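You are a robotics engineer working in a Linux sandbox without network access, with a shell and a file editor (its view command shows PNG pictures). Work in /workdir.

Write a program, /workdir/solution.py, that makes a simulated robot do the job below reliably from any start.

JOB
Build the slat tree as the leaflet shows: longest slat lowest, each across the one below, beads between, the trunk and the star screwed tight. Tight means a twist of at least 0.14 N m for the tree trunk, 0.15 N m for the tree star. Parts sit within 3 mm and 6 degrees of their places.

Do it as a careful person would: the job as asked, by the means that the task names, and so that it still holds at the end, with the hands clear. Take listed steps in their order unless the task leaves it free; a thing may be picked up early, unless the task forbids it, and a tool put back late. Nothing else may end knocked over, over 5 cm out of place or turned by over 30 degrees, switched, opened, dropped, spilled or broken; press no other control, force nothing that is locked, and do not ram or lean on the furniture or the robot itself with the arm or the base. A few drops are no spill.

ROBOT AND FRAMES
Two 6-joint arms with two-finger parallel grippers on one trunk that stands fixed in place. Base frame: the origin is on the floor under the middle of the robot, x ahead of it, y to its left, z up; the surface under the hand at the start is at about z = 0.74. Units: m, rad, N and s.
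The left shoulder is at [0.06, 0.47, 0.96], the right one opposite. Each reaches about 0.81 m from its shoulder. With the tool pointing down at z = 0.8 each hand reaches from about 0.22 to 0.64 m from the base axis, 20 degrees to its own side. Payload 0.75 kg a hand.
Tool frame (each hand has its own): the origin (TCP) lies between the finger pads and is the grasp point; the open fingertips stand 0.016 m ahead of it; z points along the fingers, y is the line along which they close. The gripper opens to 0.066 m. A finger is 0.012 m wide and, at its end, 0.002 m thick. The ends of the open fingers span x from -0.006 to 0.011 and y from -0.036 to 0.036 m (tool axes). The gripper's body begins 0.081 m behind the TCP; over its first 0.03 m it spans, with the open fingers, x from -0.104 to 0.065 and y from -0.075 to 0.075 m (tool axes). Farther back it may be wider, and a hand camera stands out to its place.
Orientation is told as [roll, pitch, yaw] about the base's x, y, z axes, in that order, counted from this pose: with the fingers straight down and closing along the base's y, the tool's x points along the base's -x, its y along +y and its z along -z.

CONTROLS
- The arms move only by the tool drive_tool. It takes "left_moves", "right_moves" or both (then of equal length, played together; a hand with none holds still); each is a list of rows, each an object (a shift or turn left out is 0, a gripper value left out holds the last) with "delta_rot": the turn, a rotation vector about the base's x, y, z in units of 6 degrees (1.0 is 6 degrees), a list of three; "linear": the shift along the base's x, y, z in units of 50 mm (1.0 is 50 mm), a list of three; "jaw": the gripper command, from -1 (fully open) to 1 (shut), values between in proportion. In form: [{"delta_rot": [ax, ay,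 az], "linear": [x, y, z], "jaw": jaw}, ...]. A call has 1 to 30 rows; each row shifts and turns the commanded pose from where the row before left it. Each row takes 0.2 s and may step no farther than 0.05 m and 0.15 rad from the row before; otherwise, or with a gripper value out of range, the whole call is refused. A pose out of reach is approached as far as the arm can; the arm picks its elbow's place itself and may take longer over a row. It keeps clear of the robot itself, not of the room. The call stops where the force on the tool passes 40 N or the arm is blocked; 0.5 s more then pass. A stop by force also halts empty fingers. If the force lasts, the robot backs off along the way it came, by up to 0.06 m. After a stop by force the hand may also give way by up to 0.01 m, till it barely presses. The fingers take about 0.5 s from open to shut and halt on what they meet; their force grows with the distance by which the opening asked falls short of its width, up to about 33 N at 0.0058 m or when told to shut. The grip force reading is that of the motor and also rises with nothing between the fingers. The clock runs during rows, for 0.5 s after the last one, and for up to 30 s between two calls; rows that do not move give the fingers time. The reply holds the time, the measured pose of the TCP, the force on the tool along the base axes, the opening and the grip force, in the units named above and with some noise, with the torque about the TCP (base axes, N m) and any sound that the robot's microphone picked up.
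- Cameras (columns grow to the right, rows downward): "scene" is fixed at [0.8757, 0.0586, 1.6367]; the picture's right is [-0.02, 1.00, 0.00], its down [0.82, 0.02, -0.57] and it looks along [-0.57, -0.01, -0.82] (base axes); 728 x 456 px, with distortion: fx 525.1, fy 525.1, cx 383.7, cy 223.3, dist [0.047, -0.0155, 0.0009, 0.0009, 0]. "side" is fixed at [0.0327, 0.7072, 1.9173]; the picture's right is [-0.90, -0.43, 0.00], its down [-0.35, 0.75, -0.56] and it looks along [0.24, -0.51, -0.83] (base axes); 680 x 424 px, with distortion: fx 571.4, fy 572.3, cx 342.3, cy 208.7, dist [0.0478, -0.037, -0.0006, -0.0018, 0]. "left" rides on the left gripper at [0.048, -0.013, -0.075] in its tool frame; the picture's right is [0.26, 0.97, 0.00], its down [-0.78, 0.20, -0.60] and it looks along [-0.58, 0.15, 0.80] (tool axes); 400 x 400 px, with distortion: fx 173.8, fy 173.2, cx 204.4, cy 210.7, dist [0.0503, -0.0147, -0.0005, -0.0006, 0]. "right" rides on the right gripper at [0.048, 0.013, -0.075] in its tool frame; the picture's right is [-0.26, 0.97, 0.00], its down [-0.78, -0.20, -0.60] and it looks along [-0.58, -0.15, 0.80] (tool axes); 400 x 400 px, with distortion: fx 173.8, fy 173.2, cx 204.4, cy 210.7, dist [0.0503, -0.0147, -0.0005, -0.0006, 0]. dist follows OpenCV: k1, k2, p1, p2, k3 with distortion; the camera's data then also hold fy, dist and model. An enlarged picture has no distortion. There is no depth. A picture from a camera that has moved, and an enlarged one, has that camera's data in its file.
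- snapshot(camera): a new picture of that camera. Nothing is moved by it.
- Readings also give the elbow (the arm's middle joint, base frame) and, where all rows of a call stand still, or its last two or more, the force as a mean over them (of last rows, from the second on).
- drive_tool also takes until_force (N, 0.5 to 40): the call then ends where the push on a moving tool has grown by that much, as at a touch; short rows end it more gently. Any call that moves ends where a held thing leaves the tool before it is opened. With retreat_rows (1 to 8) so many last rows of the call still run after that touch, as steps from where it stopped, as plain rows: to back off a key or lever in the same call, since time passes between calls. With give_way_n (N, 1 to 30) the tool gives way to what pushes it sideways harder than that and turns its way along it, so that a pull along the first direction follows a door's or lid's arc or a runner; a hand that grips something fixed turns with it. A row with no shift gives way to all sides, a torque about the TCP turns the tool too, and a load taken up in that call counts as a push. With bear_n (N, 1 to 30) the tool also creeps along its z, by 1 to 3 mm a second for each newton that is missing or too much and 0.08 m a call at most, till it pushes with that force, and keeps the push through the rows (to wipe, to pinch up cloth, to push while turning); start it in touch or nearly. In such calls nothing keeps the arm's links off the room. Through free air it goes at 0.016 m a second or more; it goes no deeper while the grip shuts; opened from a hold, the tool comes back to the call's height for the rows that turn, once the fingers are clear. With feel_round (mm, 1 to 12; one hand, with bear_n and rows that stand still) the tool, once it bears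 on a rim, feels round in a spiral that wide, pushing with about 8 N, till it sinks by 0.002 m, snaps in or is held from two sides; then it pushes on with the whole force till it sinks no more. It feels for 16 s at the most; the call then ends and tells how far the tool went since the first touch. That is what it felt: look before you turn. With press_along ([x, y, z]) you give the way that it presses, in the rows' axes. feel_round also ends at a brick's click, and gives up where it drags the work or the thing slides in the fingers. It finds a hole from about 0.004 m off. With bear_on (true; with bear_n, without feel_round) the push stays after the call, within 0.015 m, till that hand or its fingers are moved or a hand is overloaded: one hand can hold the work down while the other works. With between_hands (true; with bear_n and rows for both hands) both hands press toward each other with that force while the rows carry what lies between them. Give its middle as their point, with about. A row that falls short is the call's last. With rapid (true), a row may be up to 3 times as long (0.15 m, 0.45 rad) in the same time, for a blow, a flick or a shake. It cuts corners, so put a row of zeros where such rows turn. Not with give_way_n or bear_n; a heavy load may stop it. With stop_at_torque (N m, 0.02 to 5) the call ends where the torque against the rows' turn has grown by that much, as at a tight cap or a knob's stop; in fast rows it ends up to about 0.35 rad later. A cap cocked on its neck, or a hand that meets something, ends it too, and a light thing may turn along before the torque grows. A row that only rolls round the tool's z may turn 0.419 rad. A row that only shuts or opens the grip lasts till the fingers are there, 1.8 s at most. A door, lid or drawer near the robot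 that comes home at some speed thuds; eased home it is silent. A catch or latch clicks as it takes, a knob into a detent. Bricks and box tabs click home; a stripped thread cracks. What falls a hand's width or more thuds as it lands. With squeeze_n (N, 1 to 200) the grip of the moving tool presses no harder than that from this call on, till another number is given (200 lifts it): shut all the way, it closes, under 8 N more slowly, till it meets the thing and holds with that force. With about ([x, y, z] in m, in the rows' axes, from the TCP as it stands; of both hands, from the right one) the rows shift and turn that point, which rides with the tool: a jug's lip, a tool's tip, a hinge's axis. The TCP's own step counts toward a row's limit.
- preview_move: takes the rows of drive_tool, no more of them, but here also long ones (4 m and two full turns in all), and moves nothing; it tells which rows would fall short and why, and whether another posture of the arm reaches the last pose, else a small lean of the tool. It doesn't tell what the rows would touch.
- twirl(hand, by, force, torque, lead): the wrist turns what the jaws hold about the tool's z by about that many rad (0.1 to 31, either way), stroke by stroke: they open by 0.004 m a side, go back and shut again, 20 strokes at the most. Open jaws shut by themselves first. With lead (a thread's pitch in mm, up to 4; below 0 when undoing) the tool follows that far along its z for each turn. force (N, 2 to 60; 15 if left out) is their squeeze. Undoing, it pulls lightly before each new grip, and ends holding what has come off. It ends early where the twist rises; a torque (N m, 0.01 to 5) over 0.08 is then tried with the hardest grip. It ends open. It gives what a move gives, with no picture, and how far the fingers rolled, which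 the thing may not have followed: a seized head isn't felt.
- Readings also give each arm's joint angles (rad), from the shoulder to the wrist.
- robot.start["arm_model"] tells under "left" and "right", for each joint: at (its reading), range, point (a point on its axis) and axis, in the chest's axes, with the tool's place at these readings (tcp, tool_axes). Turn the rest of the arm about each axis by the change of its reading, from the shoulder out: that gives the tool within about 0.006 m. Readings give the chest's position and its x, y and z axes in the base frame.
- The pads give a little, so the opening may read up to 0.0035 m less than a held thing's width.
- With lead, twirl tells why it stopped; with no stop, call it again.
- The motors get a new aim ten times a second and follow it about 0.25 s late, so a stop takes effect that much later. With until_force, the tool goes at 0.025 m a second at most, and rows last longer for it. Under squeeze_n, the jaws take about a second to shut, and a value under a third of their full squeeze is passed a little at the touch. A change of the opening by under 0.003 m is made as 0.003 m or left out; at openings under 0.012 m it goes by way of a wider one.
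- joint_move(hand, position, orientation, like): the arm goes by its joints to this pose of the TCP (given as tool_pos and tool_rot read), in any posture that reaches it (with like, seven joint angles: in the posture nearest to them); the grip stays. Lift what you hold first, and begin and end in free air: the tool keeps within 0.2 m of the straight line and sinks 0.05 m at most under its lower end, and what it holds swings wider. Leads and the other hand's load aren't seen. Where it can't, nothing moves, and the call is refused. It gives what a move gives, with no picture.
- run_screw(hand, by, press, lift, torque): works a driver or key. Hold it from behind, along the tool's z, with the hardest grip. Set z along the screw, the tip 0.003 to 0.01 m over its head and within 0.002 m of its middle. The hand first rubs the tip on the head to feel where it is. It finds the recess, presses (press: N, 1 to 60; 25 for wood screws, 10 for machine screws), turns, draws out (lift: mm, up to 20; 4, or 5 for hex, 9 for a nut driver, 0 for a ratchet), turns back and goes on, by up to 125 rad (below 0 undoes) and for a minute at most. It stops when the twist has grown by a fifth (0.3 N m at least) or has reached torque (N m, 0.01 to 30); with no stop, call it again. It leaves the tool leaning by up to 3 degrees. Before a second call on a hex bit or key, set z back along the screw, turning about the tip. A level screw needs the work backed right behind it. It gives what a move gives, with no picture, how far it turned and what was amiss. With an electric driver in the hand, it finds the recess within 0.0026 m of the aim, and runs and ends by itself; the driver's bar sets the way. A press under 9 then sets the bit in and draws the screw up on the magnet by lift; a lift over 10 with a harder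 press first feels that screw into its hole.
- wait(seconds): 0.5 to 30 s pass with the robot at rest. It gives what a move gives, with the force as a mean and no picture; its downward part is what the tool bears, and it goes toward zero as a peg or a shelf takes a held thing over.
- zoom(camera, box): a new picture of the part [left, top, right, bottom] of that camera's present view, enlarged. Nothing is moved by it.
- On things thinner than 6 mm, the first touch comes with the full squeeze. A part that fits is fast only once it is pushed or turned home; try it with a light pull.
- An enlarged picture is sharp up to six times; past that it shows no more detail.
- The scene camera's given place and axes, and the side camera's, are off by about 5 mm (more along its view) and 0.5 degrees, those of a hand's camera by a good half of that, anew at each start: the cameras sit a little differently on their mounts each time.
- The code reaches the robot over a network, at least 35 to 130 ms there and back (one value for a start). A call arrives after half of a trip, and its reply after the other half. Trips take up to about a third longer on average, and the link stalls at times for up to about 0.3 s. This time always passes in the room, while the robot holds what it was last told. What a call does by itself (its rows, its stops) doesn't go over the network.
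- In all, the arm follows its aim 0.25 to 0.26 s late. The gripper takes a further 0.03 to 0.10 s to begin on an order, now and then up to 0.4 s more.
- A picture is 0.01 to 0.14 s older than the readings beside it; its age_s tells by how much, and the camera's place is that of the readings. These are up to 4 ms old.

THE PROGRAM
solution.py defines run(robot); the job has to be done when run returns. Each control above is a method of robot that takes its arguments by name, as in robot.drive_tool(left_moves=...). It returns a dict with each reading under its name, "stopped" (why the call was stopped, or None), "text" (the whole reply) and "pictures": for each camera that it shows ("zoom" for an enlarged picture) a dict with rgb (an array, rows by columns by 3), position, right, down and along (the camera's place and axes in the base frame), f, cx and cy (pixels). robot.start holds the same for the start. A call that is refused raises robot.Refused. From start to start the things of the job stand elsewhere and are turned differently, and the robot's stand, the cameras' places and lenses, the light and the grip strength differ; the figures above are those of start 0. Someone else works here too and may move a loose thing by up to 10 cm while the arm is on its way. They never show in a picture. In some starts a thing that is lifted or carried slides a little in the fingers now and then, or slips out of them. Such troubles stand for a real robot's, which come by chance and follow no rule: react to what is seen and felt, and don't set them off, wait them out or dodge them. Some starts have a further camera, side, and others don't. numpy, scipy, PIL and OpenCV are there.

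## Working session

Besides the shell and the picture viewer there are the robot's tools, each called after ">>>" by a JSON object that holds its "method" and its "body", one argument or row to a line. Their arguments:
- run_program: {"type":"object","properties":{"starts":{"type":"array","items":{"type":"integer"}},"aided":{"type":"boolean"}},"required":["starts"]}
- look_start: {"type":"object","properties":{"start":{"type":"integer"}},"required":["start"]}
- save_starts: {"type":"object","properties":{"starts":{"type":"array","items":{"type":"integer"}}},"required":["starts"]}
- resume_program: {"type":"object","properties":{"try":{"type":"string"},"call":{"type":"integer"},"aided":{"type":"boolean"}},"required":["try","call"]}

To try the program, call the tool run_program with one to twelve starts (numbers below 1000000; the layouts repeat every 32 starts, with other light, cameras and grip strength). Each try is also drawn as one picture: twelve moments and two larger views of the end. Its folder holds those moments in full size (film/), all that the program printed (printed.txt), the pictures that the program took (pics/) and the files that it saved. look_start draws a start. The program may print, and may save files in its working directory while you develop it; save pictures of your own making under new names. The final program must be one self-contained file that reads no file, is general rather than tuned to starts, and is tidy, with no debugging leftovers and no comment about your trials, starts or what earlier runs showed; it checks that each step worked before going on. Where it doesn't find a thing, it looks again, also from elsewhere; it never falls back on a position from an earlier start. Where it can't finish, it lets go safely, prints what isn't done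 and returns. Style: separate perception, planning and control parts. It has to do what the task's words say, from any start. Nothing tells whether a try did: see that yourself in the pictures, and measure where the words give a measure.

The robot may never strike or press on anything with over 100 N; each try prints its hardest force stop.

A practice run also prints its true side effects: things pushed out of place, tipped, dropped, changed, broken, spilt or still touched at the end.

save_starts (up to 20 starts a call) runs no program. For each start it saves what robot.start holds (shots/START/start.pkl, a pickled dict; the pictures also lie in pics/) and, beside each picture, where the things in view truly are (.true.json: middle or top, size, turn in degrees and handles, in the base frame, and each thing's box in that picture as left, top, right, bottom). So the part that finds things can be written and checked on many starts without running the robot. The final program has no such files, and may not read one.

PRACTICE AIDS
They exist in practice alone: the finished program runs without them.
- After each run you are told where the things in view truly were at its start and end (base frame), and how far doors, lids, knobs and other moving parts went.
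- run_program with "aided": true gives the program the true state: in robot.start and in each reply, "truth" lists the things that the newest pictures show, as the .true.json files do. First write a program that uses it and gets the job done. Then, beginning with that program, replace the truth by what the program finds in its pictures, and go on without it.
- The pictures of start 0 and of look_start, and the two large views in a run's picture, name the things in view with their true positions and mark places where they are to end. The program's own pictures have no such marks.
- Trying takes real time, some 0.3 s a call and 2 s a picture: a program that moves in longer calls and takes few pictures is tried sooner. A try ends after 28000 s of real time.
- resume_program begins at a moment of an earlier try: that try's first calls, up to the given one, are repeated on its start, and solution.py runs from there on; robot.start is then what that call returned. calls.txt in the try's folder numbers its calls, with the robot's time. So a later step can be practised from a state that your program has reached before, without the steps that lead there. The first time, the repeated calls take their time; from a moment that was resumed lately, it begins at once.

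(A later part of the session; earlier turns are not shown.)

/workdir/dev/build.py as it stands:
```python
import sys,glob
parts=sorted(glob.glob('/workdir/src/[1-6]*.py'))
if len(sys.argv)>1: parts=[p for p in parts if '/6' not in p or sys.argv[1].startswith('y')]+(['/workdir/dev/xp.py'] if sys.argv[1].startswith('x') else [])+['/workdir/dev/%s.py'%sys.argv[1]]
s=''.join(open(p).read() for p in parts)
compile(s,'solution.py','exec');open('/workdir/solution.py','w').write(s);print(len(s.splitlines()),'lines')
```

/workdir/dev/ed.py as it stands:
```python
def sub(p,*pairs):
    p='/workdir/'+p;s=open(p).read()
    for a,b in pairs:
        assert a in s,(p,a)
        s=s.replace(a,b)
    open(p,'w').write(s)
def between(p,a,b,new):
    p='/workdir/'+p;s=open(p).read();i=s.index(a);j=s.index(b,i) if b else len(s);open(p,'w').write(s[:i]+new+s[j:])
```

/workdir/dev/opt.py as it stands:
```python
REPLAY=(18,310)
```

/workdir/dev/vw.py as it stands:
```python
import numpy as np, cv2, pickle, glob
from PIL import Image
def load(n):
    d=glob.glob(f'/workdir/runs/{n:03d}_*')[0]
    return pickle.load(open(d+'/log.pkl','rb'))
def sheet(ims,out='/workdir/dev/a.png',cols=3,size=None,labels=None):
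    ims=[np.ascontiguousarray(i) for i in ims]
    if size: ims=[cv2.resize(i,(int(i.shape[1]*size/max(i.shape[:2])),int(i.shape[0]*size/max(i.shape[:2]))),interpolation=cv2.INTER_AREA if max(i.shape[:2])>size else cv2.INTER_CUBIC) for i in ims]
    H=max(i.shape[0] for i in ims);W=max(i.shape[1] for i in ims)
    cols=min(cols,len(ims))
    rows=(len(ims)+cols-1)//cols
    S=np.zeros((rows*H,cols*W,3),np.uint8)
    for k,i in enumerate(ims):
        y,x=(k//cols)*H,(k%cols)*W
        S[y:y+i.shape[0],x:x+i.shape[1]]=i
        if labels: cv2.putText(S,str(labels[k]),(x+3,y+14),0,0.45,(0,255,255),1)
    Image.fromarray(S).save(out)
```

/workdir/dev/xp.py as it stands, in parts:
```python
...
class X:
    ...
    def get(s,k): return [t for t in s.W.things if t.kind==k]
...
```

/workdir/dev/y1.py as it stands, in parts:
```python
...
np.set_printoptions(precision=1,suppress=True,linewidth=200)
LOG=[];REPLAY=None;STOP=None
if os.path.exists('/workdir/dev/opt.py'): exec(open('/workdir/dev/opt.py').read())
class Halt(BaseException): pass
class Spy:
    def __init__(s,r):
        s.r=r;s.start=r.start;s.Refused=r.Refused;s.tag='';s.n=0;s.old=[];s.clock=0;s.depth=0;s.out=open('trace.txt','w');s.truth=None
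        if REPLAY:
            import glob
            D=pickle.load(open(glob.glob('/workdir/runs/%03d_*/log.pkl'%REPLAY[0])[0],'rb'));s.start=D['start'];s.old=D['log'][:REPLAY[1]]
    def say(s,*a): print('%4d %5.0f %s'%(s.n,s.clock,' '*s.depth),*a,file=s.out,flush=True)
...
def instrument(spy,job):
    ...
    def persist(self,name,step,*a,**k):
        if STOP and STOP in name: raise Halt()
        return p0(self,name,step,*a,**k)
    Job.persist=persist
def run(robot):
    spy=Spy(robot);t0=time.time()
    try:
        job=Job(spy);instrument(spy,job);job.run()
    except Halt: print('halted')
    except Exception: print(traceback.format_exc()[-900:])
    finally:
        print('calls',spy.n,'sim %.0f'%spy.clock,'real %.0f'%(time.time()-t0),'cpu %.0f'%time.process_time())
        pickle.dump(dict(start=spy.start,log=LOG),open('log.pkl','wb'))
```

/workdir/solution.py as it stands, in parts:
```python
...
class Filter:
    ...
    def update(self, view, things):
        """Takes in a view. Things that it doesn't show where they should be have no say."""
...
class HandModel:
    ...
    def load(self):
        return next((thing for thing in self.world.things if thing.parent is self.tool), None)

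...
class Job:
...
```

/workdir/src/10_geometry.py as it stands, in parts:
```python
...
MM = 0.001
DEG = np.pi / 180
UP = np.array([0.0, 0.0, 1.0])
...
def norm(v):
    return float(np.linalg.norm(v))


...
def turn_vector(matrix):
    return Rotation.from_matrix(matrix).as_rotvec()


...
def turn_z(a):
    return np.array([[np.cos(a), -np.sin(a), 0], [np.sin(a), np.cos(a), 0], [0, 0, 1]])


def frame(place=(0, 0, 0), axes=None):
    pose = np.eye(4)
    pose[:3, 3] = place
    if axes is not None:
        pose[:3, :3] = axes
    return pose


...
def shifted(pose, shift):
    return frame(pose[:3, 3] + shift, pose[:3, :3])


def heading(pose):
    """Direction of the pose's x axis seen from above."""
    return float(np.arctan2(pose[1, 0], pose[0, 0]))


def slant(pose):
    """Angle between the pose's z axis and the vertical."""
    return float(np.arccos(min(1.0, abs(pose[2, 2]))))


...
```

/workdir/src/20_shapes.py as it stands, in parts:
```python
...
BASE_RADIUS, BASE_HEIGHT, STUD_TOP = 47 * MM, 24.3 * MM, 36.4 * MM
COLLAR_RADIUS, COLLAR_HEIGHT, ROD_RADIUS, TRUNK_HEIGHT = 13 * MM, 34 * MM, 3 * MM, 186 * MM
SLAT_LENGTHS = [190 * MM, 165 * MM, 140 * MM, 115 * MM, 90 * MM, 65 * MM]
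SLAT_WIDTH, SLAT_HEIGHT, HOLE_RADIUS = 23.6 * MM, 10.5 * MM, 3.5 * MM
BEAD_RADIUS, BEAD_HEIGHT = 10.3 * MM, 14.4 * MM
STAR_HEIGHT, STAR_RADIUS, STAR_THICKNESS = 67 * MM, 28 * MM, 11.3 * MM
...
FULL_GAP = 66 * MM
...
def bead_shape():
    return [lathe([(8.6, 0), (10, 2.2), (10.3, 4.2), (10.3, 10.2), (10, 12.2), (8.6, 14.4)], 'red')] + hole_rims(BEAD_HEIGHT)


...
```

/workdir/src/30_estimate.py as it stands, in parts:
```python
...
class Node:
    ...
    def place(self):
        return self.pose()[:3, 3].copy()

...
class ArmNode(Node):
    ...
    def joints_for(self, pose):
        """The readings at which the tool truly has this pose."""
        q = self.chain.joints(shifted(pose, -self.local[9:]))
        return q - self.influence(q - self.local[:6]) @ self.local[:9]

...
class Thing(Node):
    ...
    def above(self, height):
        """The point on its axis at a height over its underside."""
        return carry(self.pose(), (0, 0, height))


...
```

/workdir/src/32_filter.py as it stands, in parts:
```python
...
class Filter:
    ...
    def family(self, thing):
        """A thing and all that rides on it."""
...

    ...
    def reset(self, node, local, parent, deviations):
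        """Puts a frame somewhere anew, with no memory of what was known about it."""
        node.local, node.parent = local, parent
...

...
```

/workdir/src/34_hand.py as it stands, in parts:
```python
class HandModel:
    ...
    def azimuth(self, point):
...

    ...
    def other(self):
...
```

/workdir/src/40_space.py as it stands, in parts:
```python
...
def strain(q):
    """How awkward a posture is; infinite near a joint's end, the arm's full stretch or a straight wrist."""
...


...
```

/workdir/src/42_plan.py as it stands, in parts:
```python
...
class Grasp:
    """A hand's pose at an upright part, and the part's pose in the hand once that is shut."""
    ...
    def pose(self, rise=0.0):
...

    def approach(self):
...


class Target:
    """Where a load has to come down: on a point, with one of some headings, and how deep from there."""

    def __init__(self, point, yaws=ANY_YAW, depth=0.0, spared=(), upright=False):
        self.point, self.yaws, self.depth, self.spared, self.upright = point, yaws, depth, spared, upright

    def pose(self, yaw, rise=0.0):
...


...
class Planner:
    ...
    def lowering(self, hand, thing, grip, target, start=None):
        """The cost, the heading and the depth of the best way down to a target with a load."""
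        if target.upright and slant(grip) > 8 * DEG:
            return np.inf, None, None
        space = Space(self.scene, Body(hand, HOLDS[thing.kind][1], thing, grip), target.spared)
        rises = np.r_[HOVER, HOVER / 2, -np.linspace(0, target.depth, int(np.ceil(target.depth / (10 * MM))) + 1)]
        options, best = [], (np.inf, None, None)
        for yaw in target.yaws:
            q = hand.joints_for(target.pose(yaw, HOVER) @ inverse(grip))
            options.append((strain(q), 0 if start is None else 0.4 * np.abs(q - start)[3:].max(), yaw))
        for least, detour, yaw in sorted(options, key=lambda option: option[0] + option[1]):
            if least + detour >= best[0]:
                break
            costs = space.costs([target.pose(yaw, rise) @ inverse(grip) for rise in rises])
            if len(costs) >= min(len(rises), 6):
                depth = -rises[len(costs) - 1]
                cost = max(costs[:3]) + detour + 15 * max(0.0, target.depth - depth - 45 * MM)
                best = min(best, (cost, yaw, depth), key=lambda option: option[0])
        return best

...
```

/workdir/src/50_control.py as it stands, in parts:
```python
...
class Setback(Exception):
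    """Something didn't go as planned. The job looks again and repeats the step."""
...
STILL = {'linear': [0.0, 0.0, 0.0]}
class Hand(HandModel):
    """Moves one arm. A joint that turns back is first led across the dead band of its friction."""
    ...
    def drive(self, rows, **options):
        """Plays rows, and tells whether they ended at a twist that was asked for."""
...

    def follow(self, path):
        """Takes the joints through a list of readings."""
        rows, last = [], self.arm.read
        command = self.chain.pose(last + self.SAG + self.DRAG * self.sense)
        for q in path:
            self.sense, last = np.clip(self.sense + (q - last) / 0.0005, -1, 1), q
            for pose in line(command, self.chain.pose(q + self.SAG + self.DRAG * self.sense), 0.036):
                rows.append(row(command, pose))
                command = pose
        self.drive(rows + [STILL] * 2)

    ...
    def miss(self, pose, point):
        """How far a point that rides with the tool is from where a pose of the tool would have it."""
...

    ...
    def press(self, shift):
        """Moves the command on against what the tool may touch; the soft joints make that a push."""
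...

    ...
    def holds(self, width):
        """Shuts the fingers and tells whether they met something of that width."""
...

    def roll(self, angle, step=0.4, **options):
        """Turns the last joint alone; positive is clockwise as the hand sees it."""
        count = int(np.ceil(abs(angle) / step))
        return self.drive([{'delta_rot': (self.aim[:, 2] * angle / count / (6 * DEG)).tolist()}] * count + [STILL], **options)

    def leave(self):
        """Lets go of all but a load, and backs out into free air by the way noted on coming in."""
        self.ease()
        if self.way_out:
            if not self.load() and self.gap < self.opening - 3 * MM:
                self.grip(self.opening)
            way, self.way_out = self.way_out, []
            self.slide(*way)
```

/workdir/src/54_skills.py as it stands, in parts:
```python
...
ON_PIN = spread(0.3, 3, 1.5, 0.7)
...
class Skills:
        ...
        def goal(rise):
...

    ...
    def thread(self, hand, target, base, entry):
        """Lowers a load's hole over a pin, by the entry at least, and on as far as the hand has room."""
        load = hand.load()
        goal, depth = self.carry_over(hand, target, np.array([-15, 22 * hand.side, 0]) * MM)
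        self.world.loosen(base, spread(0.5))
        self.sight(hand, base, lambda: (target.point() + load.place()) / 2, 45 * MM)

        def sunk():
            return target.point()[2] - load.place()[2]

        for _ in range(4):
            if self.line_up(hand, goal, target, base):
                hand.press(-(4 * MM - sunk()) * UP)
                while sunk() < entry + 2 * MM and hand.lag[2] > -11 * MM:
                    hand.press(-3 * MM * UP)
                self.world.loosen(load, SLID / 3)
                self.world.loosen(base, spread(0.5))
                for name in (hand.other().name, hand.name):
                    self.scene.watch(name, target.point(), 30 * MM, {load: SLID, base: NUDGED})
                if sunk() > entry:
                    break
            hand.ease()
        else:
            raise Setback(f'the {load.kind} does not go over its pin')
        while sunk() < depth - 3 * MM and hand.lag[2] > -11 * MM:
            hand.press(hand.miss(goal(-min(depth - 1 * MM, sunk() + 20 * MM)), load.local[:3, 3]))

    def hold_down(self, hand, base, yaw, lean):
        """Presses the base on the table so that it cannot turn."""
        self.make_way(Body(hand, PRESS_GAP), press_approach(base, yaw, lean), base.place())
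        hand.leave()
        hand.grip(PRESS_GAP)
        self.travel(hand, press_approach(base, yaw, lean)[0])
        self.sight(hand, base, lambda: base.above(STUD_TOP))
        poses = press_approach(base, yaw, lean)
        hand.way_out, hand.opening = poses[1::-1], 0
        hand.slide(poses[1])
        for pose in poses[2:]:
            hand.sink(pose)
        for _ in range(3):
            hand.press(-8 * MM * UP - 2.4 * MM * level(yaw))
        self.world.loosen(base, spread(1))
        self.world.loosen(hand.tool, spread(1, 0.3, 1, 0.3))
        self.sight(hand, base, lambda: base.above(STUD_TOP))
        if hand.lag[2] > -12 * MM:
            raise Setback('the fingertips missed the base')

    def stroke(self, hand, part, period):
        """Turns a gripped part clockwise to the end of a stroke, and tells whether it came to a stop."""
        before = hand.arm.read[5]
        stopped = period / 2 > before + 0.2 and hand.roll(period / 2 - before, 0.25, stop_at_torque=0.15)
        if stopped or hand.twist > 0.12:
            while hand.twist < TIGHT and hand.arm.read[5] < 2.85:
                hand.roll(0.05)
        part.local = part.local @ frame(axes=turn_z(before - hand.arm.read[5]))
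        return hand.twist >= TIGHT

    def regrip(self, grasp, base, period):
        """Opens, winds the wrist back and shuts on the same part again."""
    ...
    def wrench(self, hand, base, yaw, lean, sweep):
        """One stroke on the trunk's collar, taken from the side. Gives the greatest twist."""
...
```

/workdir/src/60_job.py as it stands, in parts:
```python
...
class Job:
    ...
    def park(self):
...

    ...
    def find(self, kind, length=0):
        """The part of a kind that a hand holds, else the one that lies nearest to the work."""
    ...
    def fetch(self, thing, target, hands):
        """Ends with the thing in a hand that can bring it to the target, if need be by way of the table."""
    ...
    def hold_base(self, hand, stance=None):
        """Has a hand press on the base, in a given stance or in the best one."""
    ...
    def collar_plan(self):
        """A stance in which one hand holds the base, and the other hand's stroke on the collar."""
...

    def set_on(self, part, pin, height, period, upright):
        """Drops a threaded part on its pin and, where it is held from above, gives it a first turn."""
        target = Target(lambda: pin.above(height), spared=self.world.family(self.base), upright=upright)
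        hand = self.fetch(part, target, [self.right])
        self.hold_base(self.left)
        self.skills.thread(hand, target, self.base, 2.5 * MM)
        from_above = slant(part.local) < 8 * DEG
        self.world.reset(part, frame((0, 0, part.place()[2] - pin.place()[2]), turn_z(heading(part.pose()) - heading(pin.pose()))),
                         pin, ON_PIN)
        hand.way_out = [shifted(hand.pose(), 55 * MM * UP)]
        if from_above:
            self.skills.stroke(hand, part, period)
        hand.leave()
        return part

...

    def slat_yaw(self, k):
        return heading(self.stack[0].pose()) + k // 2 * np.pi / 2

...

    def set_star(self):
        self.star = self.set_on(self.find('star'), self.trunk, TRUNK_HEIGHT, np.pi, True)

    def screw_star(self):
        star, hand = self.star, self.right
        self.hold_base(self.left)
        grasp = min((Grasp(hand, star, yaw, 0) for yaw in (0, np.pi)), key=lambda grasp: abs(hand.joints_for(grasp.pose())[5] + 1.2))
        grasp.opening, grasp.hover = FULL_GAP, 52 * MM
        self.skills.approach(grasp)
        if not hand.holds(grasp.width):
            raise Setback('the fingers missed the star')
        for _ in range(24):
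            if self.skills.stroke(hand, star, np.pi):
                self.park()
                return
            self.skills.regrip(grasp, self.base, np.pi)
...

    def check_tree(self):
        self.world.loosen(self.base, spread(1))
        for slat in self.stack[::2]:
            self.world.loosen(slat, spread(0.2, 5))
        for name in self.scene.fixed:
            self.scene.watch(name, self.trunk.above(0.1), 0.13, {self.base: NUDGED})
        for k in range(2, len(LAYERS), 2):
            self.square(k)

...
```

```bash
cd /workdir; python - <<'EOF'
import sys;sys.path.insert(0,'dev')
from ed import *
sub('dev/y1.py',("LOG=[];REPLAY=None;STOP=None","LOG=[];REPLAY=None;STOP=None;RESUME=None;HOOK=None\nimport glob,io"),
("""        if STOP and STOP in name: raise Halt()
""","""        if STOP and STOP in name: raise Halt()
        if spy.skip:
            if name!=spy.skip: return True
            spy.skip=None
        elif not spy.depth:
            with open('state_%04d.pkl'%spy.n,'wb') as f: Pk(f).dump((name,job.__dict__))
"""),
("s.truth=None\n","s.truth=None;s.skip=None\n"),
("""def run(robot):
    spy=Spy(robot);t0=time.time()
    try:
        job=Job(spy);instrument(spy,job);job.run()""","""class Pk(pickle.Pickler):
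    def persistent_id(s,o):
        if isinstance(o,Spy): return 'robot'
        if isinstance(o,type) and globals().get(o.__name__) is o and o.__module__==__name__: return 'c:'+o.__name__
def restore(spy,run,n):
    class Un(pickle.Unpickler):
        def persistent_load(s,p): return spy if p=='robot' else globals()[p[2:]]
    name,d=Un(open(glob.glob('/workdir/runs/%03d_*/state_%04d.pkl'%(run,n))[0],'rb')).load()
    job=Job.__new__(Job);job.__dict__.update(d);spy.n=n;spy.skip=name
    return job
def run(robot):
    spy=Spy(robot);t0=time.time()
    try:
        job=restore(spy,*RESUME) if RESUME else Job(spy)
        instrument(spy,job)
        if HOOK: HOOK(job,spy)
        job.run()"""))
EOF
echo "REPLAY=(19,740)" > dev/opt.py; python dev/build.py y1; mkdir -p /tmp/r && cd /tmp/r && rm -f * && python - <<'EOF'
import sys;sys.path.insert(0,'/workdir')
import solution
class R:
    start=None
    class Refused(Exception): pass
    def __getattr__(s,n): raise solution.Halt()
solution.run(R())
EOF
ls -la /tmp/r | head -30; cp /tmp/r/state_* /workdir/runs/019_start19/
```

```text
2316 lines
 "/workdir/solution.py", line 2243, in f
    r=g(self,*a,**k)
  File "/workdir/solution.py", line 1825, in thread
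    self.scene.watch(name, target.point(), 30 * MM, {load: SLID, base: NUDGED})
    ~~~~~~~~~~~~~~~~^^^^^^^^^^^^^^^^^^^^^^^^^^^^^^^^^^^^^^^^^^^^^^^^^^^^^^^^^^^
  File "/workdir/solution.py", line 1047, in watch
    return self.measure(self.close_up(name, point, radius), slacks)
                        ~~~~~~~~~~~~~^^^^^^^^^^^^^^^^^^^^^
  File "/workdir/solution.py", line 1018, in close_up
    return self.view(name, self.robot.zoom(camera=name, box=box.tolist())['pictures']['zoom'])
                           ~~~~~~~~~~~~~~~^^^^^^^^^^^^^^^^^^^^^^^^^^^^^^^
  File "/workdir/solution.py", line 2216, in f
    e=s.old[s.n];assert (e['kind']=='pic')==(n in('snapshot','zoom')),(s.n,n)
                        ^^^^^^^^^^^^^^^^^^^^^^^^^^^^^^^^^^^^^^^^^^^^^
AssertionError: (251, 'zoom')

calls 251 sim 434 real 16 cpu 30
total 44416
drwxr-xr-x 2 agent agent     4096 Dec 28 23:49 .
drwxrwxrwt 5 root  root      4096 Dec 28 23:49 ..
-rw-r--r-- 1 agent agent 44040709 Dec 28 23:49 log.pkl
-rw-r--r-- 1 agent agent    42328 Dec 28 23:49 state_0000.pkl
-rw-r--r-- 1 agent agent   341313 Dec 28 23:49 state_0028.pkl
-rw-r--r-- 1 agent agent   341365 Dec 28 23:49 state_0103.pkl
-rw-r--r-- 1 agent agent   341718 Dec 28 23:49 state_0144.pkl
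-rw-r--r-- 1 agent agent   341402 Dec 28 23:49 state_0222.pkl
-rw-r--r-- 1 agent agent     7937 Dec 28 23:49 trace.txt
```

```bash
cd /tmp/r && rm -f * && cat > /workdir/dev/offline.py <<'EOF'
import sys;sys.path.insert(0,'/workdir')
import solution
class R:
    start=None
    class Refused(Exception): pass
    def __getattr__(s,n): raise solution.Halt()
solution.run(R())
EOF
OMP_NUM_THREADS=1 OPENBLAS_NUM_THREADS=1 python /workdir/dev/offline.py | tail -3; diff <(cut -c1-40 trace.txt) <(cut -c1-40 /workdir/runs/019_start19/trace.txt) | head; ls
```

```text
halted
calls 740 sim 1180 real 44 cpu 44
37c37
<   68   118    . riz 0.1mm 0.0deg be9 0.1
---
>   68   118    . riz 0.1mm 0.0deg be9 0.0
50c50
<   93   156    . riz 0.0mm 0.0deg  0.1s
---
>   93   156    . riz 0.0mm 0.0deg  0.0s
181a182
>  309   517   -- live from here
log.pkl
state_0000.pkl
state_0028.pkl
state_0103.pkl
state_0144.pkl
state_0222.pkl
state_0274.pkl
state_0310.pkl
state_0347.pkl
state_0386.pkl
state_0459.pkl
state_0496.pkl
state_0539.pkl
state_0575.pkl
state_0613.pkl
state_0650.pkl
state_0689.pkl
state_0736.pkl
trace.txt
```

```bash
cd /workdir; cp /tmp/r/state_* runs/019_start19/; python - <<'EOF'
import sys;sys.path.insert(0,'dev')
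from ed import *
sub('src/20_shapes.py',("23.6 * MM, 10.5 * MM, 3.5 * MM","23.6 * MM, 10.8 * MM, 3.5 * MM"),("10.3 * MM, 14.4 * MM","10.3 * MM, 14.8 * MM"),
("(10.3, 10.2), (10, 12.2), (8.6, 14.4)","(10.3, 10.6), (10, 12.6), (8.6, 14.8)"))
between('src/50_control.py','    def roll(','    def leave(','''    def roll(self, angle, step=0.4, **options):
        """Turns the last joint alone; positive is clockwise as the hand sees it."""
        if norm(turn_vector(self.aim @ self.reading[:3, :3].T)) > 5 * DEG:
            self.aim = self.command()[:3, :3]
        count, before = int(np.ceil(abs(angle) / step)), self.arm.read[5]
        stopped = self.drive([{'delta_rot': (self.aim[:, 2] * angle / count / (6 * DEG)).tolist()}] * count + [STILL], **options)
        self.way_out = [pose @ frame(axes=turn_z(self.arm.read[5] - before)) for pose in self.way_out]
        return stopped

''')
sub('src/50_control.py',('''    def follow(self, path):
        """Takes the joints through a list of readings."""
        rows, last = [], self.arm.read
        command = self.chain.pose(last + self.SAG + self.DRAG * self.sense)
''','''    def command(self, q=None):
        """The pose that has to be commanded for the joints to rest at some readings, or where they are."""
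        return self.chain.pose((self.arm.read if q is None else q) + self.SAG + self.DRAG * self.sense)

    def follow(self, path):
        """Takes the joints through a list of readings."""
        rows, last, command = [], self.arm.read, self.command()
'''),("self.chain.pose(q + self.SAG + self.DRAG * self.sense), 0.036","self.command(q), 0.036"))
sub('src/42_plan.py',("spared=(), upright=False):\n        self.point, self.yaws, self.depth, self.spared, self.upright = point, yaws, depth, spared, upright",
"spared=(), upright=False, screwed=False):\n        self.point, self.yaws, self.depth, self.spared = point, yaws, depth, spared\n        self.upright, self.screwed = upright, screwed      # to be held from above; to be turned clockwise then"),
("            options.append((strain(q), 0 if start is None else 0.4 * np.abs(q - start)[3:].max(), yaw))",
"""            if start is not None and target.screwed and slant(grip) < 8 * DEG:
                options.append((strain(q), abs(q[5] + 2.4), yaw))
            else:
                options.append((strain(q), 0 if start is None else 0.4 * np.abs(q - start)[3:].max(), yaw))"""))
between('src/54_skills.py',"        while sunk() < depth - 3 * MM and hand.lag","    def hold_down",'''        while target.screwed and hand.lag[2] > -8 * MM and sunk() < 14 * MM:
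            hand.press(-3 * MM * UP)
        while sunk() < depth - 3 * MM:
            before = sunk()
            hand.press(hand.miss(goal(-min(depth - 1 * MM, before + 20 * MM)), load.local[:3, 3]))
            if sunk() < before + 3 * MM:
                break

''')
sub('src/54_skills.py',('''    def stroke(self, hand, part, period):
        """Turns a gripped part clockwise to the end of a stroke, and tells whether it came to a stop."""
        before = hand.arm.read[5]
        stopped = period / 2 > before + 0.2 and hand.roll(period / 2 - before, 0.25, stop_at_torque=0.15)
''','''    def stroke(self, hand, part, end):
        """Turns a gripped part clockwise up to a reading of the wrist, and tells whether it came tight."""
        before = hand.arm.read[5]
        stopped = end > before + 0.2 and hand.roll(end - before, 0.25, stop_at_torque=0.15)
'''))
between('src/60_job.py','    def set_on(','    def slat_yaw','''    def set_on(self, part, pin, height):
        """Lets a threaded part down on its pin. Held from above, it gets a first turn and stays in the fingers."""
        target = Target(lambda: pin.above(height), spared=self.world.family(self.base), upright=part.kind == 'star', screwed=True)
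        hand = self.fetch(part, target, [self.right])
        if pin is self.base:
            self.hold_base(self.left)
        self.skills.thread(hand, target, self.base, 2.5 * MM)
        self.hold_base(self.left)
        from_above = slant(part.local) < 8 * DEG
        self.world.reset(part, frame((0, 0, part.place()[2] - pin.place()[2]), turn_z(heading(part.pose()) - heading(pin.pose()))),
                         pin, ON_PIN)
        hand.way_out = [shifted(hand.pose(), 55 * MM * UP)]
        if from_above:
            self.skills.stroke(hand, part, 2.5)
        else:
            hand.leave()
        return part

    def take_hold(self, grasp, period):
        """Has the fingers shut on a part that is to be turned, with the wrist wound back."""
        self.hold_base(self.left)
        if grasp.hand.way_out:
            grasp.hand.opening = grasp.opening
            self.skills.regrip(grasp, self.base, period)
        else:
            self.skills.approach(grasp)
            if not grasp.hand.holds(grasp.width):
                raise Setback(f'the fingers missed the {grasp.thing.kind}')

    def set_trunk(self):
        self.trunk = self.set_on(self.find('trunk'), self.base, STUD_TOP)

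    def screw_trunk(self):
        trunk, hand = self.trunk, self.right
        grasp = Grasp(hand, trunk, hand.azimuth(trunk.place()) + 2.5 - heading(trunk.pose()), 0)
        for _ in range(10):
            if trunk.local[2, 3] < BASE_HEIGHT + 1 * MM:
                break
            self.take_hold(grasp, 5.1)
            grasp.opening = 18 * MM
            if self.skills.stroke(hand, trunk, 2.55):
                break
        hand.leave()
        stance, stroke = self.collar_plan()
        holder = stance[0]
        holder.other().leave()
        self.hold_base(holder, stance)
        if not any(self.skills.wrench(holder.other(), self.base, *stroke) > 0.18 for _ in range(4)):
            raise Setback('the trunk is not tight yet')
        holder.leave()

''')
between('src/60_job.py','    def set_star(','    def check_tree','''    def set_star(self):
        self.star = self.set_on(self.find('star'), self.trunk, TRUNK_HEIGHT)

    def screw_star(self):
        star, hand = self.star, self.right
        grasp = min((Grasp(hand, star, yaw, 0) for yaw in (0, np.pi)), key=lambda grasp: abs(hand.joints_for(grasp.pose())[5] + 1.2))
        grasp.opening, grasp.hover = FULL_GAP, 52 * MM
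        for _ in range(24):
            self.take_hold(grasp, np.pi)
            if self.skills.stroke(hand, star, 2.4):
                self.park()
                return
        raise Setback('the star does not come tight')

''')
EOF
cat > dev/opt.py <<'EOF'
RESUME=(19,689)
def HOOK(job,spy):
    Job.look_again=lambda s:(_ for _ in ()).throw(Halt())
    r0=Hand.roll
    def roll(s,*a,**k):
        r=r0(s,*a,**k);spy.say('roll %.2f'%a[0],r,s.twist,'q6 %.2f'%s.arm.read[5]);return r
    Hand.roll=roll
EOF
python dev/build.py y1
```

```text
2337 lines
```

>>> {"method": "resume_program", "body": {
  "try": "runs/019_start19",
  "call": 689,
  "aided": true
}}

```text
start 19: the program ran to its end; ended at 1272 s after 101 calls; force stops 0; side effects: none; picture: runs/020_start19/film.png
truly, at the start (base frame, m): cast stone base middle [0.357, -0.018, 0.758], turned -49.0 degrees; tree slat middle [0.366, 0.179, 0.745], turned -94.0 degrees; barrel bead middle [0.221, -0.077, 0.747], turned -161.0 degrees; tree slat middle [0.549, 0.13, 0.745], turned -88.0 degrees; barrel bead middle [0.288, -0.121, 0.747], turned 62.0 degrees; tree slat middle [0.255, 0.235, 0.745], turned -97.0 degrees; barrel bead middle [0.322, -0.233, 0.747], turned 144.0 degrees; tree slat middle [0.48, 0.17, 0.745], turned -93.0 degrees; barrel bead middle [0.433, -0.152, 0.747], turned -178.0 degrees; tree slat middle [0.314, 0.193, 0.745], turned -97.0 degrees; barrel bead middle [0.392, -0.242, 0.747], turned -155.0 degrees; tree slat middle [0.43, 0.188, 0.745], turned -89.0 degrees; tree trunk middle [0.54, -0.215, 0.838], turned 161.0 degrees; tree star middle [0.514, -0.291, 0.781], turned -109.0 degrees; trunk holder middle [0.527, -0.253, 0.748], turned -109.0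 degrees; ring quarter middle [0.276, -0.435, 0.749], turned -92.0 degrees
truly, at the end (base frame, m): cast stone base middle [0.325, -0.042, 0.758], turned -83.0 degrees; tree slat middle [0.325, -0.042, 0.805], turned 118.0 degrees; barrel bead middle [0.325, -0.042, 0.844], turned -112.0 degrees; tree slat middle [0.325, -0.042, 0.831], turned -152.0 degrees; barrel bead middle [0.325, -0.042, 0.869], turned 23.0 degrees; tree slat middle [0.325, -0.042, 0.857], turned -63.0 degrees; barrel bead middle [0.325, -0.042, 0.895], turned 125.0 degrees; tree slat middle [0.325, -0.042, 0.882], turned -152.0 degrees; barrel bead middle [0.325, -0.042, 0.818], turned 125.0 degrees; tree slat middle [0.325, -0.042, 0.908], turned 118.0 degrees; barrel bead middle [0.325, -0.042, 0.921], turned -164.0 degrees; tree slat middle [0.325, -0.041, 0.934], turned 28.0 degrees; tree trunk middle [0.325, -0.042, 0.858], turned 166.0 degrees; tree star middle [0.325, -0.042, 0.973], turned -62.0 degrees; ring quarter middle [0.276, -0.435, 0.749], turned -92.0 degrees; ring quarter middle [0.381, -0.435, 0.749], turned -88.0 degrees
The tree is built.
calls 790 sim 1271 real 705 cpu 12
```

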